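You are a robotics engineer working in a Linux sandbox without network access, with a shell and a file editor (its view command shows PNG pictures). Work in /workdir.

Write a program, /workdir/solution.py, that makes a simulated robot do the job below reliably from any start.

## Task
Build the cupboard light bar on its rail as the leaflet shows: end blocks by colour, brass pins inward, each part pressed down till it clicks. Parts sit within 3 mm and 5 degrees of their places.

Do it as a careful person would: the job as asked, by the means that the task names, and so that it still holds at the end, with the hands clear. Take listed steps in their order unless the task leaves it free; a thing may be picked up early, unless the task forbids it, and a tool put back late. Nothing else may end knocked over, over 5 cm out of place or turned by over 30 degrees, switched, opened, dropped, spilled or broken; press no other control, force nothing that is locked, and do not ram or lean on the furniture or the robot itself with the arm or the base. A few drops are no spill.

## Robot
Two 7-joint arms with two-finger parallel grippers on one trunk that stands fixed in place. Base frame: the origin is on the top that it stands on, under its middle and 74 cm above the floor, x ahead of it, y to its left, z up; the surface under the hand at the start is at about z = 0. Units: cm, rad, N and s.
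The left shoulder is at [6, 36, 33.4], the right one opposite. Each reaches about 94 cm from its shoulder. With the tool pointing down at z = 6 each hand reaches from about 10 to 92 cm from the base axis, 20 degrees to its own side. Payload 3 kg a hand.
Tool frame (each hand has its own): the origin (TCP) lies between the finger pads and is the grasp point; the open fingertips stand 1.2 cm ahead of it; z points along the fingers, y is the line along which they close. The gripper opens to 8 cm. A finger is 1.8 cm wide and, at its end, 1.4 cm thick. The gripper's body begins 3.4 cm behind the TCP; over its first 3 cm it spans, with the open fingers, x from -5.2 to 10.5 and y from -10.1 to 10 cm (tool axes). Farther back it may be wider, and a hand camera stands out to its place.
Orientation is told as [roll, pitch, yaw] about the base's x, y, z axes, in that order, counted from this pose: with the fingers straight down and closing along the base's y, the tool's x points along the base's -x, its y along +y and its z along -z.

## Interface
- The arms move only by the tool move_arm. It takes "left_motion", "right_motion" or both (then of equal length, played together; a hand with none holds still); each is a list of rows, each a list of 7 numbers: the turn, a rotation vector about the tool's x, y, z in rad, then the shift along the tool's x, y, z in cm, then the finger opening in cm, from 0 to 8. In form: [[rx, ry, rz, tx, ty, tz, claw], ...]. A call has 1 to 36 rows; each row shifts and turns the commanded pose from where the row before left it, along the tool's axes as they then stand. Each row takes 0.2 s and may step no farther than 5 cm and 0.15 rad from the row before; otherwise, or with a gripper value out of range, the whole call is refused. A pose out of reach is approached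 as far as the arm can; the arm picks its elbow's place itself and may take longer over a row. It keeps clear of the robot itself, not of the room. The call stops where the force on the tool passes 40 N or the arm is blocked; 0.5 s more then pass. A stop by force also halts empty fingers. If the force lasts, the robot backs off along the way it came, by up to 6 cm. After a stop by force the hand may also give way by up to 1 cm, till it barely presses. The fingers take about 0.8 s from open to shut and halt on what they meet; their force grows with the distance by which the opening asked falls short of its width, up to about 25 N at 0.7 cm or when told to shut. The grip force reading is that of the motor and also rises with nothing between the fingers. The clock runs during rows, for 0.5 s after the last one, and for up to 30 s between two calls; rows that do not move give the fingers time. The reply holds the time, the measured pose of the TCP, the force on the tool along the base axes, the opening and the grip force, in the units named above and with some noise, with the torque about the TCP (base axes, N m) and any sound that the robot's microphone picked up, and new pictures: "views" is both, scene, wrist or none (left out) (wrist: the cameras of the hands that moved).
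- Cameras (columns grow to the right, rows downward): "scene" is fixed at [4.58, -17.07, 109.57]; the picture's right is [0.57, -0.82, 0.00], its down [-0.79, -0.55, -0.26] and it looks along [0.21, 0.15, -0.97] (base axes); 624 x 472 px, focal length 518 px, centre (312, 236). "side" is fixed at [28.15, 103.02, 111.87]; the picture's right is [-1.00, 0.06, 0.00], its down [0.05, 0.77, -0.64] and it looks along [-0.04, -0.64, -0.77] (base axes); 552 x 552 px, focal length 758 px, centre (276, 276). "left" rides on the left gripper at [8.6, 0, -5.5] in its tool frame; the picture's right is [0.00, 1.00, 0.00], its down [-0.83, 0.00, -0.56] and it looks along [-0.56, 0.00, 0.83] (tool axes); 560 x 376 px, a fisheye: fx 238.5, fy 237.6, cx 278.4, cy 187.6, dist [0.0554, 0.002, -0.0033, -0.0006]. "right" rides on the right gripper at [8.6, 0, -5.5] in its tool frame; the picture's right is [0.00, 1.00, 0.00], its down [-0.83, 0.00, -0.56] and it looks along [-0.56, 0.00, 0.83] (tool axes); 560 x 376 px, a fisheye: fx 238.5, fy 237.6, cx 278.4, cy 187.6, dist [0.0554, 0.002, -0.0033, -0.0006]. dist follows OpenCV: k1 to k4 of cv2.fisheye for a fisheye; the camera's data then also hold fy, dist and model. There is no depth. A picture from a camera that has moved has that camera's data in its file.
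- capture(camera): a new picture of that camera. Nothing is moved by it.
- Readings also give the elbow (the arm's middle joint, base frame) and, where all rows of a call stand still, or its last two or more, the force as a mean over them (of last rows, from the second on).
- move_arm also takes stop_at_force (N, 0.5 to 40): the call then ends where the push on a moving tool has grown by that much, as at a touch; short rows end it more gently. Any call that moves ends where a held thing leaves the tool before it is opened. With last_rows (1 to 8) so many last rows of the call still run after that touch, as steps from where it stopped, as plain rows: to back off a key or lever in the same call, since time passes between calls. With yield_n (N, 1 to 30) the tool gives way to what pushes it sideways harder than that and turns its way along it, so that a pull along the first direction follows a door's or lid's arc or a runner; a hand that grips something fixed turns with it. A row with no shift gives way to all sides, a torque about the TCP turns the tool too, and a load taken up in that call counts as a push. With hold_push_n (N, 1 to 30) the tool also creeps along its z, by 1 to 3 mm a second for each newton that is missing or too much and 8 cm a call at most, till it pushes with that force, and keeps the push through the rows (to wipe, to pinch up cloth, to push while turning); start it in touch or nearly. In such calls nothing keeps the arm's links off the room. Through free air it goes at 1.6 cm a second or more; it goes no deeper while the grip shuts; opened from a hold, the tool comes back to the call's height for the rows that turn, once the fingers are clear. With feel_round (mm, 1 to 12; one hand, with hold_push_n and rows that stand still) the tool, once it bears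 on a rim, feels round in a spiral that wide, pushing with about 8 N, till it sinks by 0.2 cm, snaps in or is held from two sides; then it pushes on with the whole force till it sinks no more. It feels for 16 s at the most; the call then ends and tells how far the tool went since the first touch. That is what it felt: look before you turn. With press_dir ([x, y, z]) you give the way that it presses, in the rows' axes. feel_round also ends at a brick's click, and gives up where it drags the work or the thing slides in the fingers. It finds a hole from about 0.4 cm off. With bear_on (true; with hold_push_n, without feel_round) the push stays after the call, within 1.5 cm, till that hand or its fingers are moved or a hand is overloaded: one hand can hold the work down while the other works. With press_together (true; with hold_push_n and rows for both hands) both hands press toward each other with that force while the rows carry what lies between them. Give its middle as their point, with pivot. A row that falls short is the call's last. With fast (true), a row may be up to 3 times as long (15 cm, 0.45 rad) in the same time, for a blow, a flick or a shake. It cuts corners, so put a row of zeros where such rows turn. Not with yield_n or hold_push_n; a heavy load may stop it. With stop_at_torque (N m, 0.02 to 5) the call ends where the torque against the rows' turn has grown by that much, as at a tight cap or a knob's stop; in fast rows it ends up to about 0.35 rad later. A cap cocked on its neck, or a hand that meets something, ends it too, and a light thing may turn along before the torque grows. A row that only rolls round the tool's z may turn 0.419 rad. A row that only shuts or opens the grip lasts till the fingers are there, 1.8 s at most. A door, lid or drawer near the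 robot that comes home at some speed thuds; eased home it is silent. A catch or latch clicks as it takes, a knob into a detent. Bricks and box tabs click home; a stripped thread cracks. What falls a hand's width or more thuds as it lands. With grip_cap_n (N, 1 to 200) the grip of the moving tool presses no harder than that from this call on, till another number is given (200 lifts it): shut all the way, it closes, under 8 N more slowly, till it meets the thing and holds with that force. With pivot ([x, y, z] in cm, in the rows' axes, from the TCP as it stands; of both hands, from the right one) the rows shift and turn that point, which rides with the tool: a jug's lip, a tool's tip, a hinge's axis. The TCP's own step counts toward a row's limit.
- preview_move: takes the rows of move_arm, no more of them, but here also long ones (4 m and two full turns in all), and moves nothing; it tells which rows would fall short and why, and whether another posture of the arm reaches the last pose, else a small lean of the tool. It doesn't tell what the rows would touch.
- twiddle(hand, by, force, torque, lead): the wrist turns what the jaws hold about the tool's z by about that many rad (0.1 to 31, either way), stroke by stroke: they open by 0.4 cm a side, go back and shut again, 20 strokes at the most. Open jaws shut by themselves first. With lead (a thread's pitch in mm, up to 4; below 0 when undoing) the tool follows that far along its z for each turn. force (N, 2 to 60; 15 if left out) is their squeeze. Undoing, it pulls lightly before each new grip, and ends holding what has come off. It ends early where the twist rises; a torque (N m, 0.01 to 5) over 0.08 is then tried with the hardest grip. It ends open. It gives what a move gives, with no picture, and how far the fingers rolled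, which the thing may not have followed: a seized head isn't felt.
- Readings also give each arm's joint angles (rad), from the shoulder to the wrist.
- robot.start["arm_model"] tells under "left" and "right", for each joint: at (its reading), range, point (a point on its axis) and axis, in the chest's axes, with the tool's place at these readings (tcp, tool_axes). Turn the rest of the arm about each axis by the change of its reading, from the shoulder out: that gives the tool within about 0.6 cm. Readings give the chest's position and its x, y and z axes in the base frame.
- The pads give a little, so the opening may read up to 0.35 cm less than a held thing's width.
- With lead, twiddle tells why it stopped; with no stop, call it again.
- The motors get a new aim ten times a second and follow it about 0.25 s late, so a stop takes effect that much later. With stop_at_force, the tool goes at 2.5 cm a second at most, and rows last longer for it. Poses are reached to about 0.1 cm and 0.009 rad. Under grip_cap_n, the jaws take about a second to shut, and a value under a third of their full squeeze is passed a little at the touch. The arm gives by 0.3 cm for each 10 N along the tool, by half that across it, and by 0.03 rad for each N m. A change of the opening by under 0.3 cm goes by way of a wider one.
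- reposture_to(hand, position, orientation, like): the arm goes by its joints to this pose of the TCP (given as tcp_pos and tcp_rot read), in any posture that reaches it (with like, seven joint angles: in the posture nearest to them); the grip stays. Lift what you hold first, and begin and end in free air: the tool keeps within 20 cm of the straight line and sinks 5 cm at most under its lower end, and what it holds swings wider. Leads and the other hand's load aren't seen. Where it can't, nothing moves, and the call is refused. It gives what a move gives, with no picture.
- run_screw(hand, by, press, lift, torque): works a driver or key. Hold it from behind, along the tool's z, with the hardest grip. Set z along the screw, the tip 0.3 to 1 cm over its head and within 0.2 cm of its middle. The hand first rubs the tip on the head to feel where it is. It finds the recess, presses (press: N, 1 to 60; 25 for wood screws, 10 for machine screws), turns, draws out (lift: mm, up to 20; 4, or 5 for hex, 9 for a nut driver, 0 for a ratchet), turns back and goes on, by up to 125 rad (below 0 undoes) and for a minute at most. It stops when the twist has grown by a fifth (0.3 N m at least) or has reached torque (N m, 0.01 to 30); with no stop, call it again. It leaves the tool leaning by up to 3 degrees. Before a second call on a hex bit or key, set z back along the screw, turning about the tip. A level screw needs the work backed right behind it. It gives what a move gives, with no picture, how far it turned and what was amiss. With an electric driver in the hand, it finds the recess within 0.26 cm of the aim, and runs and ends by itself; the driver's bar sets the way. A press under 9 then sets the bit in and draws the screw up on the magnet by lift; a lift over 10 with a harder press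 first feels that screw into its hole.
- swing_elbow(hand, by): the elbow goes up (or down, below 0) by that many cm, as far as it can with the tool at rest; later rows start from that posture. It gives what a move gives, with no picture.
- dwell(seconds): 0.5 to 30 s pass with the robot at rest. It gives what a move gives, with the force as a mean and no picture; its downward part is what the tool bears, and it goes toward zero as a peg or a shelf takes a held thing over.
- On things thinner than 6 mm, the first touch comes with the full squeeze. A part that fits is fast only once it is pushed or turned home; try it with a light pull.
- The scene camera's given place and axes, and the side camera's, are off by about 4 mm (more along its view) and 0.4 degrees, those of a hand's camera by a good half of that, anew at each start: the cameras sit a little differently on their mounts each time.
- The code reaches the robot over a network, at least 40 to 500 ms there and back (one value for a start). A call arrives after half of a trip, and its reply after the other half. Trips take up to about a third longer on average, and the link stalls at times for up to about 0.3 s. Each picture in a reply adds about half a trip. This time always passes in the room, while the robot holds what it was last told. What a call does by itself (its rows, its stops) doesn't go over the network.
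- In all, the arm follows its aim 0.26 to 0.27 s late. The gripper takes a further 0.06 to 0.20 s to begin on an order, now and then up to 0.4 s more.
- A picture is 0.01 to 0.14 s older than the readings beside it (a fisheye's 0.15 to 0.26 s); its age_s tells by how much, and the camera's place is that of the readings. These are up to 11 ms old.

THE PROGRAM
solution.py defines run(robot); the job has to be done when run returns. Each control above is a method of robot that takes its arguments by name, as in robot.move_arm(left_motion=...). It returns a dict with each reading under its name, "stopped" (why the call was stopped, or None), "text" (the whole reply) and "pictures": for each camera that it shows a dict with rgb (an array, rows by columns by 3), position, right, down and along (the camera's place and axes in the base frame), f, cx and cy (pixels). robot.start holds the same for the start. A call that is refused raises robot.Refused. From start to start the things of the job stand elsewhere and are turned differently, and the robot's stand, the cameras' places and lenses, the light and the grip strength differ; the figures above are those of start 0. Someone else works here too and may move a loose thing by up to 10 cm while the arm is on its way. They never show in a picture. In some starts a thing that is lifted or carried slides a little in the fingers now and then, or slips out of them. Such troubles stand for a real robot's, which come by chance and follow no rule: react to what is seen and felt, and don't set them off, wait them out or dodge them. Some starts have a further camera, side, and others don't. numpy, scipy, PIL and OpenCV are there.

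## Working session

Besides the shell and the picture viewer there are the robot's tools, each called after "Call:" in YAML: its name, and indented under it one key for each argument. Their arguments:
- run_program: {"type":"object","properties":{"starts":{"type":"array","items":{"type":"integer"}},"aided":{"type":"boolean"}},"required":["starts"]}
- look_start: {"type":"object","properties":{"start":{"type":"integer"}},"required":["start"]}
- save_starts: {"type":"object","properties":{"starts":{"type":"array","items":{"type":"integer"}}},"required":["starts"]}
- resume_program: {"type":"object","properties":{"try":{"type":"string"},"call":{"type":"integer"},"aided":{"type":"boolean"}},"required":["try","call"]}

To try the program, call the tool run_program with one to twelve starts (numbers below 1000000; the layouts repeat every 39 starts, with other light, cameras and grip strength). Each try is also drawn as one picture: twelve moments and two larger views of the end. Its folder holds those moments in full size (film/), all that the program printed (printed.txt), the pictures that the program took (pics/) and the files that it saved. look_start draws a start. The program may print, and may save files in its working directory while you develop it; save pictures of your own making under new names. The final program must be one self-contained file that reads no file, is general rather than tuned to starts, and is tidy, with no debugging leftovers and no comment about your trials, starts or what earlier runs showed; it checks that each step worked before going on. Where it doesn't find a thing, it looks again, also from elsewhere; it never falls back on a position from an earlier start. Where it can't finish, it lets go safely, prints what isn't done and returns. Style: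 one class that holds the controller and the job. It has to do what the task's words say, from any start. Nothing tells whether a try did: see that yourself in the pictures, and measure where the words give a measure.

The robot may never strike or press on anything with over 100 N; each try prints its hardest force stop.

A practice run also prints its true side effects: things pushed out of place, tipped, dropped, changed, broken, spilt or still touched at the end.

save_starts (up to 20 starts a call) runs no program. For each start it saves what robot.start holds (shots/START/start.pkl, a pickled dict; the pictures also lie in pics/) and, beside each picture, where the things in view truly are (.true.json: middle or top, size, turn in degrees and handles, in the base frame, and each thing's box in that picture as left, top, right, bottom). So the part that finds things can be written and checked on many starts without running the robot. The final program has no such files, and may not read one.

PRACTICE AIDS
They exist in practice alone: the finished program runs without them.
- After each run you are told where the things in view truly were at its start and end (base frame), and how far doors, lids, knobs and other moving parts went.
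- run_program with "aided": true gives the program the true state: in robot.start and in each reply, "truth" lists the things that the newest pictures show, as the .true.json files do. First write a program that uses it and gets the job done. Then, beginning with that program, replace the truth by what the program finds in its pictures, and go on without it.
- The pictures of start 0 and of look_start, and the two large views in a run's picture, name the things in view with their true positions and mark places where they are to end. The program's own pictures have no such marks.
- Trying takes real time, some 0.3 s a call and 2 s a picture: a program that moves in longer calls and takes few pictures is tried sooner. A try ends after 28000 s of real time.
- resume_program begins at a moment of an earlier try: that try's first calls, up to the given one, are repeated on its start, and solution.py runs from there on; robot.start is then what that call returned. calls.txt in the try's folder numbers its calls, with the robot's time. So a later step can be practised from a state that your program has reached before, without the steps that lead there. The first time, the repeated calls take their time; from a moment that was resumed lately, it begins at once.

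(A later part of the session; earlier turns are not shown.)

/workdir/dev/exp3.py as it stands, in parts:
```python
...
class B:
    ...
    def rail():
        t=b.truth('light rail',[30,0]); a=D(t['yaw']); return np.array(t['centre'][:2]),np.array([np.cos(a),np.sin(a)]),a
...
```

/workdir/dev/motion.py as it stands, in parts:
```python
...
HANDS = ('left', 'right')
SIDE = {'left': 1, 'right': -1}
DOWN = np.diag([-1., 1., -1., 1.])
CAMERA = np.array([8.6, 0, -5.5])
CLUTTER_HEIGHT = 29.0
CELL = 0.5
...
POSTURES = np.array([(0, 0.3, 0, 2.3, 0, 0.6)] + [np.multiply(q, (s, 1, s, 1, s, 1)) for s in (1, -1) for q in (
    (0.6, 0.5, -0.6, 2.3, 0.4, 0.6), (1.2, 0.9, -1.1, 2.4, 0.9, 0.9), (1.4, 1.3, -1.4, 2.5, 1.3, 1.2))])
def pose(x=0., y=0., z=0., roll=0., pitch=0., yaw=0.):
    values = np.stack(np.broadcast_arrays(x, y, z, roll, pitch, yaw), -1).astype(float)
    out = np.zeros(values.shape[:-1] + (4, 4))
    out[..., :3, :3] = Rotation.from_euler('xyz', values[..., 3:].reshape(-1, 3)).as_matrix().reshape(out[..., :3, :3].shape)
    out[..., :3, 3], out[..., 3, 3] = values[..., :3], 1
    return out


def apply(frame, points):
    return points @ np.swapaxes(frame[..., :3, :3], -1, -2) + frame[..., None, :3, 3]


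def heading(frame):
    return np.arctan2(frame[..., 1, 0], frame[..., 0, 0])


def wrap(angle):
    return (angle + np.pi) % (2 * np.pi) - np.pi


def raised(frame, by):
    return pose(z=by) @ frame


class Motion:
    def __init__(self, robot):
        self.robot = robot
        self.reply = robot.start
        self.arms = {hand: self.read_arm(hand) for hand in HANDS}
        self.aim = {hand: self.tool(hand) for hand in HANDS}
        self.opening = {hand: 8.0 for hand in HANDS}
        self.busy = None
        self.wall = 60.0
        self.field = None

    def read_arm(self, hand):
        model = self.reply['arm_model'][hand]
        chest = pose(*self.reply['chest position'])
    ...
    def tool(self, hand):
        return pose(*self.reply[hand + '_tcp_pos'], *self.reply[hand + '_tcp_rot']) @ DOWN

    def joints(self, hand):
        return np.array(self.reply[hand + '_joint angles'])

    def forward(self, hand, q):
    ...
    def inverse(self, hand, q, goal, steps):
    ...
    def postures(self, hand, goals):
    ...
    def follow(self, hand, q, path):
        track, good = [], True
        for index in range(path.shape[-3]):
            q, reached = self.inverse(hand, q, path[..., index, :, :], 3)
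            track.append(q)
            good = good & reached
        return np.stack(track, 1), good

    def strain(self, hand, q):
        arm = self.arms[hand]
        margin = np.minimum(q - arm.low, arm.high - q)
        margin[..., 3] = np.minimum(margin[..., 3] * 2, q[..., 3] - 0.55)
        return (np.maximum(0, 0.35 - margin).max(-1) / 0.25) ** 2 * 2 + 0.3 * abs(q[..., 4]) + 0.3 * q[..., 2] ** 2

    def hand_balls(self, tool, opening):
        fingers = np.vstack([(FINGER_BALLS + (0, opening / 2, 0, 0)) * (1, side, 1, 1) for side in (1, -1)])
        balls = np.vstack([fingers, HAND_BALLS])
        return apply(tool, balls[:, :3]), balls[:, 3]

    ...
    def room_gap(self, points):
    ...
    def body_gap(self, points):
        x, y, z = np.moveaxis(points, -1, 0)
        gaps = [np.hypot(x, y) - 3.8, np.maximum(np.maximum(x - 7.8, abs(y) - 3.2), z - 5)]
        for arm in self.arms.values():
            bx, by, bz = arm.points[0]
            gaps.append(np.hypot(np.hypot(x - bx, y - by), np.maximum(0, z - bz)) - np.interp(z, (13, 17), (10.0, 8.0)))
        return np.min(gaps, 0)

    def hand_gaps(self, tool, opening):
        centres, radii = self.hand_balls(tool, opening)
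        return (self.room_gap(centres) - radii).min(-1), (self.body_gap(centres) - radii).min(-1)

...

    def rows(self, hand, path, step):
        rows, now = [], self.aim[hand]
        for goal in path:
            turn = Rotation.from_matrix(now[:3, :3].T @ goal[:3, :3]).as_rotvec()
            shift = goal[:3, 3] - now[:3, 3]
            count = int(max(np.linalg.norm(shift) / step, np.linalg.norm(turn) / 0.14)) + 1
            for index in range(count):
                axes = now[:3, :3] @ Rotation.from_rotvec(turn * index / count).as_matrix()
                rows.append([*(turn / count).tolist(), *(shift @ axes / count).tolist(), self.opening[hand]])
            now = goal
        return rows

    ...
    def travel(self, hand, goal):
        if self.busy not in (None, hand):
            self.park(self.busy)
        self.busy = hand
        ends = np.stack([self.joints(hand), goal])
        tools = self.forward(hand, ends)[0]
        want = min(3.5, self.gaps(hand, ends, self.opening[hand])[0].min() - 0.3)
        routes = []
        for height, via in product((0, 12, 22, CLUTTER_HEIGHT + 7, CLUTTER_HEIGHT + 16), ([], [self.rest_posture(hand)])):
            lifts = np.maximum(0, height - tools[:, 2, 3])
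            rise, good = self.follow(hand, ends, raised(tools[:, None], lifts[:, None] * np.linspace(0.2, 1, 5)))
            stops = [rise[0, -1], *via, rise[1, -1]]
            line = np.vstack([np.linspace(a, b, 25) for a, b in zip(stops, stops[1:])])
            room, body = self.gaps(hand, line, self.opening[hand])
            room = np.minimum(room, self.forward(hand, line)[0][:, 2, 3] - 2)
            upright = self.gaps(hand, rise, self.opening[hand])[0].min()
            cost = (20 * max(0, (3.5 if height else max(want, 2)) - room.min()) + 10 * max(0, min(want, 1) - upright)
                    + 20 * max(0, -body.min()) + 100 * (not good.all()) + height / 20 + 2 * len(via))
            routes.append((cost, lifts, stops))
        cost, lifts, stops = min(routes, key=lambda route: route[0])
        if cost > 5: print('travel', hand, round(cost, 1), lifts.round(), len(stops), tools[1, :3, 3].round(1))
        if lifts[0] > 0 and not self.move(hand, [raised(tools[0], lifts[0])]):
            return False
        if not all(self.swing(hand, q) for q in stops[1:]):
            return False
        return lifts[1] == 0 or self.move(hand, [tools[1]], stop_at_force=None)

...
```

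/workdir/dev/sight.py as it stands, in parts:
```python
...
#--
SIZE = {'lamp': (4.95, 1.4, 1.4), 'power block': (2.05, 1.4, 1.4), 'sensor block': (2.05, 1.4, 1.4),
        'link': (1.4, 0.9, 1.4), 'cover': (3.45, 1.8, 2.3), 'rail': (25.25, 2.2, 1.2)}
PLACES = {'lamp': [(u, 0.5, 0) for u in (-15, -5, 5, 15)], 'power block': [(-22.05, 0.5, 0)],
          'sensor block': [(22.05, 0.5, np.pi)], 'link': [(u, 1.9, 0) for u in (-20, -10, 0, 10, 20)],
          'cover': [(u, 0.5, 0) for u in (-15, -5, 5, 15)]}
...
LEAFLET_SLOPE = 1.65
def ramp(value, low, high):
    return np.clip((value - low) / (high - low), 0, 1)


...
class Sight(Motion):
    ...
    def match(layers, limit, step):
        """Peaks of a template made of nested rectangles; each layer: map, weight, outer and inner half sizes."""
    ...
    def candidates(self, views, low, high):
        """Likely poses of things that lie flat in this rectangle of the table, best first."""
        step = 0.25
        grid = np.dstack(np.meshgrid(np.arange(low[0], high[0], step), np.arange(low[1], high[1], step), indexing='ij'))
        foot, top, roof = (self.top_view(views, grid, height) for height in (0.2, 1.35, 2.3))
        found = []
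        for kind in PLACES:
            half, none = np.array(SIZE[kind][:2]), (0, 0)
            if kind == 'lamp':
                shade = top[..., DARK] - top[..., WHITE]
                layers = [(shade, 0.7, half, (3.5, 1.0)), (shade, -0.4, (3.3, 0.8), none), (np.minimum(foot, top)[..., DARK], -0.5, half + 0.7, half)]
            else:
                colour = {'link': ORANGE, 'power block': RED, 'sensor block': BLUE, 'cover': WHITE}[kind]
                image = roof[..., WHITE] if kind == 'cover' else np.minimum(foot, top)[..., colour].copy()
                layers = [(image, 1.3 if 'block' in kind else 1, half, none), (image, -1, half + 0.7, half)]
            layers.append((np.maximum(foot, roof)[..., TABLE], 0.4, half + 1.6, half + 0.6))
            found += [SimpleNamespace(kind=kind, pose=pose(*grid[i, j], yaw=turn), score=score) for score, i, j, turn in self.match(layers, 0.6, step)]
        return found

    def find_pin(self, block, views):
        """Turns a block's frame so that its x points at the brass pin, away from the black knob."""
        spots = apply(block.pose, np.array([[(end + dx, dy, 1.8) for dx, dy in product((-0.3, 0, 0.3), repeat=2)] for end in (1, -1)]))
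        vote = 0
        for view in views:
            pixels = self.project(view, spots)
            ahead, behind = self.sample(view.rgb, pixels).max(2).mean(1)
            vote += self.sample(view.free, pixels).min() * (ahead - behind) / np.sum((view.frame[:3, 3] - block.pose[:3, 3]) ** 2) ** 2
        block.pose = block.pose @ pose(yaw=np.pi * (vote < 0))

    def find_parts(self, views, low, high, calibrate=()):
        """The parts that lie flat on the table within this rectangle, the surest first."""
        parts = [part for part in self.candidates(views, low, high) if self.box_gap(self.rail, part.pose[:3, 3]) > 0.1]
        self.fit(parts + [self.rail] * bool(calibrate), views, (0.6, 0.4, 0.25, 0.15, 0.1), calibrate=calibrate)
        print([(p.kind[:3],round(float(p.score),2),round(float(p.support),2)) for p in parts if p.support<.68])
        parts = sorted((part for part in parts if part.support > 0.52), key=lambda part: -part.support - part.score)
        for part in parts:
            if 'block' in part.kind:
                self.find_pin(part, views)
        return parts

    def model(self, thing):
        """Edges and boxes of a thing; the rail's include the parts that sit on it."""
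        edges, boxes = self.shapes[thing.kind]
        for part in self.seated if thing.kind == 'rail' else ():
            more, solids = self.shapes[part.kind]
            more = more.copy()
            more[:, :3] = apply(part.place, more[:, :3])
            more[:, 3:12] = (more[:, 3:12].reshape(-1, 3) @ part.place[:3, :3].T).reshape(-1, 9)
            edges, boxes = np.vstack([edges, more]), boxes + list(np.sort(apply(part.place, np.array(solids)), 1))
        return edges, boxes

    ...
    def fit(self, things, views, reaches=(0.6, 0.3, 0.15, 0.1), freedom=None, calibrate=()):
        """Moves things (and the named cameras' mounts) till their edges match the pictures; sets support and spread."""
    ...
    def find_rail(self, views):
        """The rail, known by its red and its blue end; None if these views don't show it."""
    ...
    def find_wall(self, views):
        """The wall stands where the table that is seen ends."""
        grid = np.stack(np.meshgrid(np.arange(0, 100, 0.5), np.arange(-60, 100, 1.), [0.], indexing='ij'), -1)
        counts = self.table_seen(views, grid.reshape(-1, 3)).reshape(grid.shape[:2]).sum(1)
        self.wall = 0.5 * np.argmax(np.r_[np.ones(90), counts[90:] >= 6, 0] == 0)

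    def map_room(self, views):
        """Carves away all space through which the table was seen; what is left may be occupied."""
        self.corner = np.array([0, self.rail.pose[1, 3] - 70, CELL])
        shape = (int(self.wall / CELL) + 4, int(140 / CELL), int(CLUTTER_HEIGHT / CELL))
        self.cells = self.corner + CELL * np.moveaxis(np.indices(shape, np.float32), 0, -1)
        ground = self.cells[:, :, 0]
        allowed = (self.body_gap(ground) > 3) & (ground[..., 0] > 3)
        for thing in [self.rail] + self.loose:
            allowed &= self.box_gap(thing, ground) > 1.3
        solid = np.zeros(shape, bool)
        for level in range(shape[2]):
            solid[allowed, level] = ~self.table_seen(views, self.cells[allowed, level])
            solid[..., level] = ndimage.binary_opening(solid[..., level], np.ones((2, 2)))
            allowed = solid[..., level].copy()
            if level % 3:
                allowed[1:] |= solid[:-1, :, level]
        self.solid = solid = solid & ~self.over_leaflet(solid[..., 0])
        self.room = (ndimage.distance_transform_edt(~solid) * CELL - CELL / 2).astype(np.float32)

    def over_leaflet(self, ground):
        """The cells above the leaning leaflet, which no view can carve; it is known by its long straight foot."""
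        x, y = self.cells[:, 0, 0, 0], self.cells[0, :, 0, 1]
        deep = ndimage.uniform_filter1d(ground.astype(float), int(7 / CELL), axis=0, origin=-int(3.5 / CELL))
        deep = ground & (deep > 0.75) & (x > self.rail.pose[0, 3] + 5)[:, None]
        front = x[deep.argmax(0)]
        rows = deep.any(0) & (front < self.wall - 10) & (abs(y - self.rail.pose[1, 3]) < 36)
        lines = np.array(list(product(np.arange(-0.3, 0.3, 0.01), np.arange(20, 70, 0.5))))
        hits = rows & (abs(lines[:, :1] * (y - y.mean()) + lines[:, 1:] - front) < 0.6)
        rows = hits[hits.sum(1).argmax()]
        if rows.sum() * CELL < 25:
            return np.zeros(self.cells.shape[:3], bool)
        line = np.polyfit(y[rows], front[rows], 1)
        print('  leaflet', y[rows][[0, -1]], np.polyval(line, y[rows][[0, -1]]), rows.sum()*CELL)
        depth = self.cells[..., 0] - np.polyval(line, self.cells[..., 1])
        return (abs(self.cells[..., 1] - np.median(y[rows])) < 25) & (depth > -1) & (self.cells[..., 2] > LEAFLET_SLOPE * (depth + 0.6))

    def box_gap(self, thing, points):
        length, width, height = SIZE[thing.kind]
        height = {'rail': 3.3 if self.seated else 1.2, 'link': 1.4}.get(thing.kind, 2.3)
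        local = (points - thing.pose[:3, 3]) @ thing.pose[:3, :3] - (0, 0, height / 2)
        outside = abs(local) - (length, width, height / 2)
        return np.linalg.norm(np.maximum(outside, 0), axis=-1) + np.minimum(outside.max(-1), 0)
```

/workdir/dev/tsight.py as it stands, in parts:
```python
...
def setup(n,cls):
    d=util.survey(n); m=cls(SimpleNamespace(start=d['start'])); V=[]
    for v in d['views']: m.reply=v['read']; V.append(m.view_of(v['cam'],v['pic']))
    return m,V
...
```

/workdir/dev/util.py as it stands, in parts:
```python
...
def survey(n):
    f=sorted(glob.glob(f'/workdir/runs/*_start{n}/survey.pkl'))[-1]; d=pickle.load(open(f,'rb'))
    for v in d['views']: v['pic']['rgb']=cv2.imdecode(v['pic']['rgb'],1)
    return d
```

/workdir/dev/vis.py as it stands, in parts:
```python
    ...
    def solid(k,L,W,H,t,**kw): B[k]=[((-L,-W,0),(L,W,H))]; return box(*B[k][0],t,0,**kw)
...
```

```bash
cd /workdir/dev; python - <<'E'
import re
s=open('motion.py').read()
a=s.index("    def rows(self, hand, path, step):")
s=s[:a]+'''    def rows(self, hand, path, step, turn_step=0.14):
        rows, now = [], self.aim[hand]
        for goal in path:
            turn = Rotation.from_matrix(now[:3, :3].T @ goal[:3, :3]).as_rotvec()
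            shift = goal[:3, 3] - now[:3, 3]
            count = int(max(np.linalg.norm(shift) / step, np.linalg.norm(turn) / turn_step)) + 1
            for index in range(count):
                axes = now[:3, :3] @ Rotation.from_rotvec(turn * index / count).as_matrix()
                rows.append([*(turn / count).tolist(), *(shift @ axes / count).tolist(), self.opening[hand]])
            now = goal
        return rows

    def note(self, reply):
        self.reply = reply
        self.clicked |= 'snap' in str(reply.get('heard'))
        debug(self, reply)

    def move(self, hand, path, step=4.0, rest=0, **options):
        """Takes the tool through these poses on straight lines; tells whether it got to the last."""
        rows = self.rows(hand, path, step) + [[0.] * 6 + [self.opening[hand]]] * rest
        for first in range(0, len(rows), 36):
            self.note(self.robot.move_arm(**{hand + '_motion': rows[first:first + 36]}, views='none', **options))
            if self.reply['stopped'] or 'out of reach' in self.reply['text']:
                self.aim[hand] = self.tool(hand)
                return False
        self.aim[hand] = path[-1] if len(path) else self.aim[hand]
        return True

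    def set_fingers(self, hand, opening):
        self.opening[hand] = float(min(opening, 8))
        self.move(hand, [], rest=2)

    def can_follow(self, hand, path):
        rows = self.rows(hand, path, np.inf, np.inf)
        return 'fall short' not in self.robot.preview_move(**{hand + '_motion': rows})['text']

    def reposture(self, hand, goal, like):
        angles = Rotation.from_matrix((goal @ DOWN)[:3, :3]).as_euler('xyz')
        try:
            self.note(self.robot.reposture_to(hand=hand, position=goal[:3, 3].tolist(), orientation=angles.tolist(), like=like.tolist()))
        except self.robot.Refused as error:
            debug(self, error)
            return False
        self.aim[hand] = self.tool(hand) if self.reply['stopped'] else goal
        return True

    def swing(self, hand, q):
        """Goes to a posture on a straight line of the joints."""
        line = self.forward(hand, np.linspace(self.joints(hand), q, 16))[0]
        if not self.reposture(hand, line[-1], q):
            require(self.move(hand, line[1:], stop_at_force=None), 'the arm did not get through')
        require(not self.reply['stopped'], 'the arm was stopped on its way')

    def settle(self, hand, goal):
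        """A short, exact step; going by the joints leaves less offset than going by rows."""
        if self.reposture(hand, goal, self.inverse(hand, self.joints(hand)[None], goal, 5)[0][0]):
            return
        self.move(hand, [goal], step=1, rest=2)
        for _ in range(3):
            self.move(hand, [pose(*0.7 * (goal - self.tool(hand))[:3, 3]) @ self.aim[hand]])

    def travel(self, hand, goal):
        """Takes an empty hand to a posture, over all that stands in the way; tells whether there was a way."""
        if self.busy not in (None, hand):
            self.park(self.busy)
        ends = np.stack([self.joints(hand), goal])
        tools = self.forward(hand, ends)[0]
        room, body = self.gaps(hand, ends, self.opening[hand])
        want, least = min(3.5, room.min() - 0.3), min(0, body.min() - 0.3)
        routes = []
        for height, via in product((0, 12, 22, CLUTTER_HEIGHT + 7, CLUTTER_HEIGHT + 16), ([], [self.rest_posture(hand)])):
            lifts = np.maximum(0, height - tools[:, 2, 3])
            rise, good = self.follow(hand, ends, raised(tools[:, None], lifts[:, None] * np.linspace(0.2, 1, 5)))
            stops = [rise[0, -1], *via, rise[1, -1]]
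            line = np.vstack([np.linspace(a, b, 30) for a, b in zip(stops, stops[1:])])
            room, body = (gap.min() for gap in self.gaps(hand, line, self.opening[hand]))
            room = min(room, self.forward(hand, line)[0][:, 2, 3].min() - 4)
            upright = self.gaps(hand, rise, self.opening[hand])[0].min()
            if good.all() and room > min(want, 1) and upright > min(want, 0.3) and body > least - 1:
                cost = 20 * max(0, (3.5 if height else max(want, 2)) - room) + 20 * max(0, -body) + height / 20 + 2 * len(via)
                routes.append((cost, lifts, stops))
        if not routes:
            debug(self, 'no route %s %s' % (tools[:, :3, 3].round(1), want))
            return False
        _, lifts, stops = min(routes, key=lambda route: route[0])
        self.busy = hand
        require(lifts[0] == 0 or self.move(hand, [raised(tools[0], lifts[0])]), 'the hand could not rise')
        for q in stops[1:]:
            self.swing(hand, q)
        require(lifts[1] == 0 or self.move(hand, [tools[1]]), 'the hand could not come down')
        return True

    def rest_posture(self, hand):
        return self.postures(hand, (pose(32, 45 * SIDE[hand], 50) @ DOWN)[None])[0][0]

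    def park(self, hand):
        self.busy = hand
        if not self.travel(hand, self.rest_posture(hand)):
            self.move(hand, [raised(self.aim[hand], max(0, CLUTTER_HEIGHT + 12 - self.aim[hand][2, 3]))])
            self.swing(hand, self.rest_posture(hand))
        self.busy = None

    def vantage(self, eye, facing):
        """A hand and a posture that put its camera near this point, looking down; None if there is none."""
        choices = list(product((0, 0.8, -0.8, 1.6, -1.6), (0, 5, 10), (0, 6, -6)))
        turn, dx, dy = np.transpose(choices)
        dx = dx * np.sign(35 - eye[0])
        goals = pose(eye[0] + dx, eye[1] + dy, eye[2], pitch=-0.35, yaw=facing + turn) @ DOWN @ pose(*-CAMERA)
        best = (np.inf,)
        for hand in HANDS:
            q, good = self.postures(hand, goals)
            room, body = self.gaps(hand, q, 8)
            cost = 2 * abs(turn) + np.hypot(dx, dy) / 3 + np.maximum(0, -goals[:, 1, 3] * SIDE[hand]) / 5
            cost = np.repeat(cost, len(POSTURES)) + self.strain(hand, q) - SIDE[hand] * np.clip(eye[1], -20, 20) / 20
            cost[~good | (room < 2.5) | (body < 2)] = np.inf
            if cost.min() < best[0]:
                best = (cost.min(), hand, q[cost.argmin()])
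        return best[1:] or None
'''
s=s.replace("""        self.field = None

    def read_arm""","""        self.field = None
        self.clicked = False

    def read_arm""")
s=s.replace('''class Motion:''','''def require(condition, otherwise):
    if not condition:
        raise RuntimeError(otherwise)


def debug(*args):
    pass


class Motion:''')
s=s.replace(", stop_at_force=None","")
s=s.replace("* 2 + 0.3 * abs(q[..., 4]) + 0.3 * q[..., 2] ** 2","* 2 + 0.3 * abs(q[..., 4]) + 0.3 * q[..., 2] ** 2 + 5 * np.maximum(0, abs(q[..., 2]) - 1.6)")
open('motion.py','w').write(s)

s=open('sight.py').read()
s=s.replace('''        self.solid = solid = solid & ~self.over_leaflet(solid[..., 0])
        self.room = (ndimage.distance_transform_edt(~solid) * CELL - CELL / 2).astype(np.float32)

    def over_leaflet(self, ground):
        """The cells above the leaning leaflet, which no view can carve; it is known by its long straight foot."""
        x, y = self.cells[:, 0, 0, 0], self.cells[0, :, 0, 1]
''','''        self.add_leaflet(solid, cells)
        self.field = (ndimage.distance_transform_edt(~solid) * CELL - CELL / 2).astype(np.float32)

    def add_leaflet(self, solid, cells):
        """No view carves the space above the leaning leaflet, so it is put in as a slope from its long straight foot."""
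        x, y, ground = cells[:, 0, 0, 0], cells[0, :, 0, 1], solid[..., 0]
''')
a=s.index("        if rows.sum() * CELL < 25:"); b=s.index("    def box_gap")
s=s[:a]+'''        if rows.sum() * CELL > 25:
            depth = cells[..., 0] - np.polyval(np.polyfit(y[rows], front[rows], 1), cells[..., 1])
            aside = abs(cells[..., 1] - np.median(y[rows]))
            under = cells[..., 2] < LEAFLET_SLOPE * (depth + 0.6)
            solid &= under | (aside > 25) | (depth < -1)
            solid |= under & (aside < 20) & (cells[..., 2] < CLUTTER_HEIGHT - 1)

'''+s[b:]
s=s.replace("self.cells = self.corner + CELL","cells = self.corner + CELL").replace("ground = self.cells[:, :, 0]","ground = cells[:, :, 0]").replace("self.cells[allowed, level]","cells[allowed, level]")
a=s.index("    def find_parts"); b=s.index("    def model(")
s=s[:a]+'''    def find_parts(self, views, low, high, calibrate=()):
        """The parts that lie flat on the table within this rectangle, the surest first."""
        parts = [part for part in self.candidates(views, low, high) if self.box_gap(self.rail, part.pose[:3, 3]) > 0.1]
        if parts:
            self.fit(parts + [self.rail] * bool(calibrate), views, (0.6, 0.4, 0.25, 0.15, 0.1), calibrate=calibrate)
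        found = []
        for part in sorted(parts, key=lambda part: -part.support - part.score):
            if part.support > 0.5 and all(self.box_gap(other, part.pose[:3, 3]) > 0.1 for other in found):
                found.append(part)
                self.find_pin(part, views)
        return found

'''+s[b:]
s=s.replace('''away from the black knob."""
''','''away from the black knob."""
        if 'block' not in block.kind:
            return
''')
s=s.replace("self.match(layers, 0.6, step)","self.match(layers, 0.72, step)")
open('sight.py','w').write(s)
E
cat > plan.py <<'E'
from sight import *
#--
ENTRY = {'lamp': 0.6, 'power block': 0.6, 'sensor block': 0.6, 'link': 0.8, 'cover': 1.4}
TIP_HEIGHT = {'cover': 1.0, 'rail': 0.2}
SLIDES = {'lamp': 1.5, 'power block': 0.6, 'sensor block': 0.6, 'link': 0.35, 'cover': 1.2, 'rail': 5}
PLAY = 0.9
CARRY_HEIGHT = 4.1
LOOK_HEIGHT = 5.5


def shortfall(gap, least, wanted):
    """The price of a clearance: nothing from the wanted one up, endless below the least."""
    return np.where(gap < least, np.inf, 6 * (np.maximum(0, wanted - gap) / (wanted - least)) ** 2)


class Plan(Sight):
    def __init__(self, robot):
        super().__init__(robot)
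        self.shunned = []

    def outline(self, kind):
        length, width, _ = SIZE[kind]
        return np.array([(x, y, 0.6) for x in np.linspace(-length, length, int(length) + 2) for y in (-width, width)])

    def things_gap(self, points, but=None):
        return np.min([self.box_gap(thing, points) for thing in self.loose + [self.rail] if thing is not but] or [points[..., 0] * 0 + 99], 0)

    def grips(self, kind, awkward):
        """Ways to hold a thing: the tool's pose in the thing's frame, the width between the pads, and a price."""
        length, width, _ = SIZE[kind]
        turns = [(0, 0), (np.pi, 0)] + [(np.pi / 2, 1), (-np.pi / 2, 1)] * (awkward and length < 3.6)
        slides = (0, 1, -1, 2, -2) if awkward and kind in ('lamp', 'cover', 'rail') else (0, 1, -1)
        pitches = (0, 0.25, -0.2, 0.5) + (0.7, -0.35) * awkward
        rolls = (0, 0.15, -0.15) if awkward and kind != 'rail' else (0,)
        grips = []
        for (turn, lengthwise), slide, pitch, roll in product(turns, slides, pitches, rolls):
            half = length if lengthwise else width
            lean = pose(roll=roll, pitch=pitch) @ DOWN
            tips = apply(lean, np.array(list(product((-0.9, 0.9), (-half - 1.8, half + 1.8), (1.2,)))))
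            height = (0.2 if roll else TIP_HEIGHT.get(kind, 0.6)) - tips[:, 2].min()
            frame = pose(z=height, yaw=turn) @ pose(slide * (width / 4 if lengthwise else SLIDES[kind])) @ lean
            grips.append((frame, 2 * half, 1.2 * abs(slide) + 7 * abs(pitch) + 40 * abs(roll) + 2 * lengthwise))
        return [np.array(column) for column in zip(*grips)]

    def stance_cost(self, tools, widths, but=None):
        """The price of the room that the hand has in these poses, with the fingers a little apart from the work."""
        cost = np.zeros(tools.shape[:-2])
        for width in np.unique(widths):
            own = np.broadcast_to(widths == width, cost.shape)
            centres, radii = self.hand_balls(tools[own], width + PLAY)
            room, body = self.hand_gaps(tools[own], width + PLAY)
            others = [thing for thing in self.loose + [self.rail] if not any(thing is one for one in but)]
            things = np.min([(self.box_gap(thing, centres) - radii).min(-1) for thing in others] + [room * 0 + 9], 0)
            table = (centres[:, 8:, 2] - radii[8:]).min(-1)
            cost[own] = shortfall(room, 0.3, 3) + shortfall(body, 0.2, 2) + shortfall(things, -0.1, 0.6) + shortfall(table, 0.5, 1.5)
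        return cost

    def reach_cost(self, hand, tools, across):
        distance = np.linalg.norm(tools[..., :2, 3] - self.arms[hand].points[0, :2], axis=-1)
        beyond = np.maximum(0, -tools[..., 1, 3] * SIDE[hand] - 8)
        return np.maximum(0, 30 - distance) / 4 + np.maximum(0, distance - 65) / 4 + across * beyond

    def blind_cost(self, tools):
        """Along a bare stretch of the rail the camera finds nothing to measure from."""
        marks = np.array([-23, 23] + [part.place[0, 3] for part in self.seated])
        camera = (np.linalg.inv(self.rail.pose) @ tools @ np.r_[CAMERA, 1])[..., 0]
        return 5.0 * (abs(camera[..., None] - marks).min(-1) > 5)

    def routes(self, thing, grip, goal):
        """The best way through the air for either sense of the turn: tool poses, and a price."""
        along = np.linspace(0, 1, 28)
        turn = wrap(heading(goal) - heading(thing.pose))
        line = thing.pose[:2, 3] + along[:, None] * (goal - thing.pose)[:2, 3]
        dragged = thing.kind == 'rail'
        choices = [(0, 0, 0.)] if dragged else product((0, 3, -3, 6, -6, 10, -10, 15), (0, 0.25), (0, 4, 10))
        bulge, delay, extra = np.array(list(choices)).T[..., None]
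        swell = np.minimum(1, 5 * np.minimum(along, 1 - along))
        for angle in (turn, turn - 2 * np.pi * np.sign(turn)):
            if abs(angle) > (1 if dragged else 5):
                continue
            frames = pose(line[:, 0] + bulge * swell, line[:, 1], (0.05 if dragged else CARRY_HEIGHT) + extra * swell,
                          yaw=heading(thing.pose) + angle * ramp(along, delay, 1 - delay))
            room, body = (gap.min(-1) for gap in self.hand_gaps(frames @ grip, 4))
            load = apply(frames, self.outline(thing.kind))
            room = np.minimum(room, np.minimum(self.room_gap(load), self.body_gap(load)).min((1, 2)))
            over_rail = (abs(apply(np.linalg.inv(self.rail.pose), frames[..., :3, 3])[..., 1]) < 4).mean(1) * np.linalg.norm(line[-1] - line[0])
            cost = shortfall(room, 0.3, 3) + shortfall(body, 0.2, 2) + (abs(bulge) / 10 + extra / 2 + delay / 2)[:, 0] + over_rail / 10
            if np.isfinite(cost.min()):
                yield frames[cost.argmin()] @ grip, cost.min() + abs(angle) / 3

    def pairings(self, thing, goals, prices, awkward):
        """Hand, grip and goal for a thing, priced by the two ends of the way alone."""
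        grips, widths, cost = self.grips(thing.kind, awkward)
        cost = cost + self.stance_cost(thing.pose @ grips, widths, [thing])
        best = [index for index in np.argsort(cost)[:12] if np.isfinite(cost[index])]
        if not best:
            return
        grips, widths, cost = grips[best], widths[best], cost[best]
        picks, drops = thing.pose @ grips, goals[:, None] @ grips
        cost = cost + prices[:, None] + np.linalg.norm((drops - picks)[..., :2, 3], axis=-1) / 30
        cost += self.stance_cost(drops, widths, [thing] + [self.rail] * (not awkward)) + (0 if awkward else self.blind_cost(drops))
        for hand in HANDS:
            total = cost + self.reach_cost(hand, picks, 0.5) + self.reach_cost(hand, drops, 0.15) + 0.7 * (hand != self.busy)
            total += sum(6 * (np.linalg.norm(picks - pick, axis=(1, 2)) < 2) for other, pick in self.shunned if other == hand)
            for i, j in np.argwhere(np.isfinite(total)):
                yield SimpleNamespace(cost=total[i, j], hand=hand, thing=thing, grip=grips[j], width=widths[j], goal=goals[i])

    def with_postures(self, hand, plans):
        """Completes plans by the posture in which the arm best follows their way; drops those that it can't follow."""
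        count = len(POSTURES)
        paths = np.array([[raised(plan.thing.pose @ plan.grip, LOOK_HEIGHT), plan.thing.pose @ plan.grip, *plan.route, plan.goal @ plan.grip] for plan in plans])
        tracks, costs = [], []
        for sense in (1, -1):
            q, good = self.postures(hand, paths[:, ::sense][:, 0])
            track, followed = self.follow(hand, q, np.repeat(paths[:, ::sense], count, 0))
            good &= followed
            cost = np.full(len(q), np.inf)
            room, body = self.gaps(hand, track[good], 4) if good.any() else np.ones((2, 0, 1))
            cost[good] = self.strain(hand, track[good]).max(-1) + shortfall(room.min(-1), 0.2, 2) + shortfall(body.min(-1), -0.3, 1.5)
            tracks.append(track[:, ::sense][:, 0].reshape(len(plans), count, 7))
            costs.append(cost.reshape(len(plans), count))
        for plan, starts, cost in zip(plans, np.hstack(tracks), np.hstack(costs)):
            if np.isfinite(cost.min()):
                plan.posture, plan.cost = starts[cost.argmin()], plan.cost + cost.min()
                yield plan

    def plans(self, tasks, awkward=False, rounds=6):
        """Plans that carry one of the things to one of its goals, the cheapest first; a task is thing, goals, prices."""
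        pairings = sorted((pairing for task in tasks for pairing in self.pairings(*task, awkward)), key=lambda pairing: pairing.cost)
        queues = [[pairing for pairing in pairings if pairing.hand == hand] for hand in HANDS]
        ready = []
        for first in range(0, 10 * rounds, 10):
            for hand, queue in zip(HANDS, queues):
                routed = [SimpleNamespace(**{**vars(pairing), 'route': route, 'cost': pairing.cost + cost})
                          for pairing in queue[first:first + 10] for route, cost in self.routes(pairing.thing, pairing.grip, pairing.goal)]
                ready += self.with_postures(hand, routed) if routed else []
            ready.sort(key=lambda plan: plan.cost)
            bound = min([queue[first + 10].cost + 5 for queue in queues if len(queue) > first + 10], default=np.inf)
            while ready and ready[0].cost < bound:
                yield ready.pop(0)
        yield from ready

    def free_places(self, kind):
        places = [pose(u, 0, z, yaw=yaw) for u, z, yaw in PLACES[kind]]
        return [place for place in places if not any(part.kind == kind and abs(part.place[0, 3] - place[0, 3]) < 1 for part in self.seated)]

    def mounting_plans(self, parts, rounds=6):
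        kind = parts[0].kind
        goals = np.array([self.rail.pose @ place @ pose(yaw=flip) for place in self.free_places(kind) for flip in (0, np.pi)[:1 if 'block' in kind else 2]])
        return self.plans([(part, goals, np.zeros(len(goals))) for part in parts], rounds=rounds)

    def shifting_plans(self, parts, rail):
        """Plans that lay a part on a free spot of the table, clear of the rail also in this pose, where it is easy to take."""
        kind = parts[0].kind
        middle = self.rail.pose[1, 3]
        x, y, yaw = np.meshgrid(np.arange(14, self.wall - 15, 2.), middle + np.arange(-36, 37, 2.), np.arange(8) * np.pi / 4)
        spots = pose(x.ravel(), y.ravel(), yaw=yaw.ravel())
        rims = apply(spots, self.outline(kind))
        gaps = [self.box_gap(thing, rims) for thing in self.loose + [self.rail, rail]] + [self.room_gap(rims) - 1]
        spots = spots[np.min(gaps, (0, 2)) > 2.3]
        grips, widths, prices = self.grips(kind, False)
        prices = np.minimum(self.stance_cost(spots[:, None] @ grips[prices == 0], widths[0], parts[:0]), 8).sum(1)
        targets = np.array([(rail.pose @ place)[:2, 3] for place in self.free_places(kind)])
        prices += np.linalg.norm(spots[:, None, :2, 3] - targets, axis=-1).min(1) / 10
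        best = np.argsort(prices)[:150]
        return self.plans([(part, spots[best], prices[best]) for part in parts], awkward=True)

    def rail_cost(self, frames):
        """For poses of the rail, the price of the room that the hand has at the tightest of the places still free."""
        grips = pose(z=2, yaw=np.array([0, np.pi])) @ DOWN
        places = np.array([place for kind in PLACES for place in self.free_places(kind)])
        room, body = self.hand_gaps(frames[:, None, None] @ places[:, None] @ grips, 4)
        tight = (np.maximum(0, 2 - room) + np.maximum(0, 2 - body)).min(2).max(1)
        rims = apply(frames, self.outline('rail'))
        return tight + 3 * np.maximum(0, 1.5 - np.minimum(self.room_gap(rims), self.body_gap(rims)).min(1))

    def better_rail_pose(self):
        """Where to draw the rail to if it lies too near the robot or the clutter for the hand; None if it lies well."""
        now = self.rail_cost(self.rail.pose[None])[0]
        if now < 1.2:
            return None
        shifts = np.array([shift for shift in product(np.arange(-4.4, 4.5, 0.8), np.arange(-3, 3.1, 1.5), np.arange(-0.3, 0.31, 0.05)) if np.hypot(*shift[:2]) < 4.5])
        frames = pose(*(self.rail.pose[:2, 3] + shifts[:, :2]).T, yaw=heading(self.rail.pose) + shifts[:, 2])
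        cost = self.rail_cost(frames) + np.hypot(*shifts[:, :2].T) / 15 + abs(shifts[:, 2])
        return frames[cost.argmin()] if cost.min() < now - 0.4 else None
E
cat > tplan.py <<'E'
import tsight,os,pickle
from tsight import *
from plan import *
def prepared(n,cls=Plan):
    f=f'/tmp/prep{n}.pkl'
    d=util.survey(n); m=cls(SimpleNamespace(start=d['start']))
    if not os.path.exists(f):
        m,V=setup(n,cls); m.rail=r=m.find_rail(V[:3]); m.find_wall(V[:3]); m.fit([r],V,(1,.6,.3),calibrate=('scene',))
        c=r.pose[:2,3]; m.loose=m.find_parts(V,(0,c[1]-50),(m.wall,c[1]+50),('scene',)+HANDS); m.find_wall(V); m.map_room(V)
        pickle.dump({k:getattr(m,k) for k in('rail','loose','wall','field','corner')},open(f,'wb'))
    vars(m).update(pickle.load(open(f,'rb'))); m.reply=d['views'][0]['read']; return m
def show(tag,p,t0):
    g=np.linalg.inv(p.thing.pose@pose())@p.thing.pose@p.grip@DOWN
    print('  ',tag,p.thing.kind,p.thing.pose[:2,3].round(0),'->',p.goal[:2,3].round(0),p.hand,'cost %.1f'%p.cost,'grip',g[:3,3].round(1),Rotation.from_matrix(g[:3,:3]).as_euler('xyz').round(2),'q',p.posture.round(1),'%.1fs'%(time.time()-t0))
if __name__=='__main__':
  for n in map(int,sys.argv[1:]):
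    m=prepared(n); print(n,len(m.loose),'rail cost',m.rail_cost(m.rail.pose[None]))
    B=m.better_rail_pose()
    if B is not None:
        print('  better',B[:2,3]-m.rail.pose[:2,3],heading(B)-heading(m.rail.pose),m.rail_cost(B[None])); ghost=SimpleNamespace(kind='rail',pose=B)
        for part in m.loose:
            if m.box_gap(ghost,apply(part.pose,m.outline(part.kind))).min()<1.5:
                t0=time.time(); p=next(m.shifting_plans([part],ghost),None)
                if p: show('clear',p,t0); part.pose=p.goal
                else: print('  CANNOT clear',part.kind,part.pose[:2,3])
        t0=time.time(); p=next(m.plans([(m.rail,B[None],np.zeros(1))],True),None)
        if p: show('drag',p,t0)
        else: print('  CANNOT drag')
        m.rail.pose=B
    for kind in PLACES:
        for _ in range(8):
            parts=[p for p in m.loose if p.kind==kind]
            if not parts: break
            t0=time.time(); p=next(m.mounting_plans(parts),None)
            if p:
                if p.cost>9: show('mount',p,t0)
                m.busy=p.hand; m.loose=[x for x in m.loose if x is not p.thing]; p.thing.place=np.linalg.inv(m.rail.pose)@p.goal; m.seated.append(p.thing); continue
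            p=next(m.shifting_plans(parts,m.rail),None)
            if p: show('shift',p,t0); p.thing.pose=p.goal
            else: print('  CANNOT',kind,[x.pose[:2,3].round(1) for x in parts]); break
E
(time python tplan.py 0 6 16 21) > /tmp/o1 2>&1 & (time python tplan.py 22 23 26 35) > /tmp/o2 2>&1; wait; cat /tmp/o1 /tmp/o2
```

```text
0 15 rail cost [0.]
   mount lamp [ 18. -21.] -> [30. 24.] left cost 14.9 grip [-1.5 -0.   2. ] [ 0.  -0.2  0. ] q [ 0.3  1.   1.1  1.9 -0.9  0.9 -1.5] 1.5s
   shift link [46.  1.] -> [36.  7.] left cost 3.4 grip [ 0.  -0.   1.8] [ 0.    0.   -1.57] q [ 0.8  0.4 -0.1  2.3  0.1  0.5  0.4] 1.8s
   shift link [41. 41.] -> [38. 31.] left cost 12.5 grip [ 0. -0.  2.] [ 0.   -0.2   1.57] q [ 1.1  0.2 -1.1  2.9  0.   0.2  1.5] 6.5s
   shift link [34. 44.] -> [38. 31.] left cost 25.8 grip [0.  0.2 2.1] [-0.15 -0.35  1.57] q [-0.9  0.   0.6  2.9 -0.4  0.6 -3. ] 7.3s
  CANNOT link [array([21.9, 34.3])]
   shift cover [47. 10.] -> [38. 21.] left cost 4.2 grip [-0.   0.   2.2] [ 0.    0.   -1.57] q [ 0.5  0.3  0.1  2.4 -0.1  0.4  0.4] 1.5s
6 15 rail cost [0.506]
   shift lamp [ 8. 79.] -> [36. 44.] left cost 5.5 grip [0.  0.  1.8] [-0.  0.  0.] q [-0.1  0.8 -1.2  2.5  1.3  0.8 -2.2] 5.8s
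   mount sensor block [39. 28.] -> [28. 32.] left cost 18.5 grip [-0.6 -0.   2. ] [-0.  -0.2  0. ] q [ 1.7  0.6 -1.3  2.7  1.   0.8 -3.5] 2.1s
   shift link [43. 42.] -> [36. 36.] left cost 4.1 grip [ 0.  -0.   1.8] [ 0.    0.   -1.57] q [-1.5  0.4  1.1  2.7 -1.   0.4  0.7] 1.7s
   mount link [36. 36.] -> [28. 34.] left cost 14.9 grip [0. 0. 2.] [ 0.   -0.2   3.14] q [ 1.7  0.3 -1.5  2.9  1.2  0.5 -2.6] 3.4s
   mount cover [53. 25.] -> [28. 49.] left cost 11.0 grip [ 0.  -0.   2.5] [0.   0.5  3.14] q [-0.3  0.3  0.5  2.5 -1.7  0.4 -0.9] 2.9s
   mount cover [45. 64.] -> [28. 39.] left cost 12.9 grip [ 1.2 -0.   2.5] [0.  0.5 0. ] q [ 0.5  1.  -1.3  2.3  1.5  1.5  0.4] 1.6s
16 15 rail cost [3.454]
  better [ 2. -3.] 0.0 [0.]
   drag rail [20.  5.] -> [22.  2.] right cost 1.2 grip [-0.   0.   1.4] [-0.  0. -0.] q [ 1.2  0.2 -0.   2.6  0.   0.3 -0.3] 1.2s
   mount lamp [37. 41.] -> [23. 17.] left cost 12.5 grip [-1.5  0.   2.1] [0.   0.5  3.14] q [-0.   0.   0.   2.8 -1.1  0.6 -0.5] 0.8s
   shift power block [47. 22.] -> [30. -8.] left cost 5.1 grip [0.  0.  1.8] [ 0.    0.   -1.57] q [ 0.3  0.2 -0.   2.6 -0.   0.3  0.4] 1.8s
   mount link [31. 36.] -> [23. 12.] left cost 10.7 grip [-0.  0.  2.] [0.   0.25 3.14] q [ 1.9  0.7 -1.5  2.9  1.1  0.8 -0.9] 1.6s
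   shift link [ 42. -25.] -> [ 30. -16.] right cost 7.9 grip [0. 0. 2.] [ 0.   -0.35 -1.57] q [-1.1  1.   1.4  2.6 -1.5  1.3 -3.4] 1.8s
  CANNOT link [array([17.3, 34. ]), array([59.8, 34.4])]
   mount cover [ 53. -19.] -> [23. 17.] right cost 16.5 grip [ 1.2 -0.   2.5] [ 0.   0.5 -0. ] q [ 0.3  0.3  0.   2.4 -1.9  0.2 -0.9] 0.8s
21 15 rail cost [0.]
   mount sensor block [ 38. -26.] -> [ 29. -17.] right cost 15.3 grip [ 0.6 -0.   1.8] [0.   0.   3.14] q [ 1.6  0.2 -1.1  2.9  0.7  0.2  0.1] 1.3s
   mount link [41. 40.] -> [29. 16.] left cost 12.3 grip [-0.3  0.   2.1] [0.   0.5  3.14] q [ 0.6  0.2 -0.6  2.6 -0.4  0.7 -0.5] 1.3s
   shift link [52. 36.] -> [36. 28.] left cost 5.4 grip [0. 0. 2.] [ 0.    0.25 -1.57] q [ 0.2  0.3 -0.2  2.4 -0.3  0.6 -0.8] 1.6s
   shift cover [47. 23.] -> [36. -6.] left cost 4.0 grip [0.  0.  2.2] [ 0.    0.   -1.57] q [0.3 0.2 0.  2.6 0.  0.3 0. ] 1.6s

real	3m25.081s
user	3m17.570s
sys	0m5.449s
22 15 rail cost [0.]
   mount lamp [55. 37.] -> [28. 20.] left cost 24.3 grip [ 1.5 -0.   2.1] [ 0.   0.5 -0. ] q [ 0.3  0.6 -0.4  2.   0.5  1.1  0.2] 0.7s
   shift lamp [ 34. -12.] -> [36. 11.] right cost 16.6 grip [-3.   0.   1.9] [0.15 0.   0.  ] q [ 0.6  0.1  0.1  2.8  0.2  0.4 -1.2] 1.4s
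   mount power block [34. 39.] -> [28. 28.] left cost 12.2 grip [ 0.6 -0.   2.1] [0.  0.5 0. ] q [-1.6  0.9  1.5  2.8 -1.4  1.5  0. ] 0.8s
   mount link [ 43. -19.] -> [ 28. -15.] right cost 12.0 grip [0. 0. 2.] [0.   0.25 3.14] q [ 0.9  0.2 -0.6  2.8 -0.7 -0.1 -2.1] 5.3s
   mount link [ 17. -18.] -> [28. -5.] right cost 13.2 grip [0.4 0.  2. ] [ 0.   -0.2   3.14] q [ 1.1  0.2  0.4  2.8  2.4 -0.4 -0.2] 6.1s
   mount link [20. 25.] -> [28.  5.] right cost 27.4 grip [-0.3 -0.   2.1] [0.   0.5  3.14] q [ 0.5  0.8  0.8  2.  -1.7  0.3 -2. ] 0.8s
   shift link [23. 12.] -> [36. 15.] left cost 5.9 grip [ 0.  -0.   1.8] [0.   0.   1.57] q [-0.8  0.4  1.4  2.9 -1.3  0.5 -1.3] 1.7s
  CANNOT link [array([24.7, 35.9])]
   shift cover [46. 11.] -> [36. 17.] left cost 4.0 grip [ 0.  -0.   2.2] [ 0.    0.   -1.57] q [ 0.5  0.3  0.1  2.5 -0.   0.4  0.3] 1.5s
23 15 rail cost [8.867]
  better [3.6 0. ] -0.30000000000000004 [1.2]
   clear cover [28. 26.] -> [32. 20.] left cost 7.7 grip [-0.  -0.   2.4] [-0.  -0.2 -0. ] q [ 1.6  0.1 -0.7  2.9  2.1 -0.1 -0.7] 4.0s
   clear link [30. 36.] -> [36. 40.] left cost 7.0 grip [-0. -0.  2.] [0.   0.25 3.14] q [ 1.8  0.2 -1.4  2.9  2.5  0.1  1.1] 8.2s
   clear link [26. 43.] -> [36. 46.] left cost 13.3 grip [-0.  0.  2.] [0.   0.25 3.14] q [-2.3  1.1  1.5  3.  -1.5  1.3  0.4] 7.7s
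   drag rail [20. 20.] -> [23. 20.] right cost 7.0 grip [10.  -0.   1.4] [0.   0.   3.14] q [ 1.3  0.3 -0.   2.5 -0.   0.4 -0.3] 0.7s
  CANNOT lamp [array([27.1, 53.2]), array([46.4, 40.2])]
   mount power block [37. 28.] -> [30. 41.] left cost 13.2 grip [-0.  0.  2.] [ 0.   -0.2   3.14] q [ 1.5  0.2 -0.8  2.9  1.4 -0.  -0.5] 1.2s
   shift sensor block [ 35. -15.] -> [24. -4.] right cost 7.1 grip [-0. -0.  2.] [ 0.   -0.2  -1.57] q [-0.7  0.4  1.2  2.7 -0.9  0.7 -3.2] 2.0s
   mount link [36. 46.] -> [23. 20.] left cost 11.4 grip [0. 0. 2.] [0.   0.25 3.14] q [-1.8  0.4  1.4  2.8 -1.1  0.7 -0.2] 2.4s
   mount link [  7. -11.] -> [26. 30.] left cost 42.0 grip [-0.3  0.   2.1] [0.   0.5  3.14] q [ 0.5  1.1  1.3  2.1 -1.2  1.6  0.1] 1.1s
  CANNOT cover [array([ 8.9, 24.2])]
26 15 rail cost [3.94]
  better [0.4 0. ] -0.19999999999999996 [0.]
   clear lamp [32. 16.] -> [36. 39.] left cost 4.3 grip [-0.  -0.   1.8] [0.   0.   3.14] q [ 2.3  0.5 -1.3  2.8  1.2  0.5 -1.4] 1.5s
   clear lamp [36. 29.] -> [32. 11.] left cost 6.4 grip [ 3.  -0.   1.8] [-0.  0. -0.] q [ 1.9  0.4 -1.4  2.9  1.3  0.4  1.3] 1.5s
   clear sensor block [ 15. -16.] -> [14. -9.] left cost 8.0 grip [0.  0.  1.8] [ 0.    0.   -1.57] q [ 1.2  0.4  0.2  2.3 -0.2  0.4  0.5] 1.5s
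   drag rail [24. 11.] -> [25. 11.] left cost 1.7 grip [-0.  -0.   1.4] [0.   0.   3.14] q [-0.7  0.5  1.3  2.9 -1.3  0.5 -2.9] 0.8s
   mount lamp [12. 20.] -> [28. 26.] right cost 13.1 grip [-1.5 -0.   1.8] [ 0.  0. -0.] q [ 0.9  0.5  0.5  2.2 -0.5  0.5  0.5] 1.1s
  CANNOT power block [array([29.3, 47.1])]
   mount link [49. 37.] -> [25. 11.] left cost 25.5 grip [0.4 0.  2.1] [-0.   0.5 -0. ] q [ 0.4  0.3 -0.3  2.5  2.4  0.2  0.7] 3.9s
   mount link [28. 42.] -> [27. 21.] right cost 29.5 grip [-0.4 -0.   2. ] [ 0.  -0.2 -0. ] q [ 1.1  1.1  0.2  1.1 -0.1  0.8 -0.7] 2.4s
   shift link [37. 45.] -> [36. 35.] left cost 6.4 grip [ 0. -0.  2.] [-0.   -0.2  -1.57] q [ 1.1  0.3 -1.   2.9  1.4  0.1 -0.3] 1.2s
   mount link [36. 35.] -> [29. 31.] right cost 22.6 grip [-0.  -0.   1.8] [0. 0. 0.] q [ 1.1  1.1  0.2  1.1 -0.2  1.  -1.1] 2.5s
   mount cover [38.  3.] -> [24.  6.] right cost 14.1 grip [0.  0.  2.4] [ 0.    0.25 -0.  ] q [ 1.   0.4 -0.1  2.2 -0.2  0.7 -0.6] 1.1s
   shift cover [39. 18.] -> [32. 11.] left cost 3.9 grip [ 0.  -0.   2.2] [ 0.    0.   -1.57] q [ 0.6  0.1 -0.1  2.8  0.   0.2  0.5] 1.5s
   shift cover [11.  3.] -> [16. 11.] right cost 11.1 grip [0.  0.  2.4] [ 0.   -0.2   1.57] q [ 0.4  0.3  0.9  2.7 -0.1  0.4 -1.9] 1.4s
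35 15 rail cost [0.]
   shift lamp [45. 25.] -> [38. 25.] left cost 10.7 grip [0.  0.  1.9] [0.15 0.   3.14] q [ 1.   0.2 -0.5  2.7  0.5  0.1 -1.5] 2.7s
   shift lamp [22. 44.] -> [38. 47.] left cost 16.0 grip [ 3.  -0.   2.1] [0.  0.5 0. ] q [ 1.1  1.  -1.5  3.   1.4  1.4 -0.2] 3.9s
   shift link [14. 50.] -> [38. 43.] left cost 12.1 grip [-0. -0.  2.] [ 0.   -0.2   3.14] q [-1.7  0.3  0.8  2.8  2.7 -0.4  0.6] 10.3s
   shift link [31. 14.] -> [36. 33.] left cost 9.5 grip [-0.  0.  2.] [ 0.   -0.2   1.57] q [ 0.5  0.1  0.3  2.9  0.8  0.2 -2.1] 2.0s
   mount cover [45. 42.] -> [30. 42.] left cost 10.9 grip [-1.2 -0.   2.4] [0.   0.25 3.14] q [-1.4  0.4  1.2  2.7 -1.4  0.6 -0.9] 1.3s
   mount cover [15. 75.] -> [30. 32.] left cost 18.7 grip [-1.2  0.   2.5] [0.   0.5  3.14] q [ 0.   0.9 -1.4  2.6  1.7  1.3  0.6] 3.0s

real	3m55.801s
user	3m48.482s
sys	0m4.915s
```

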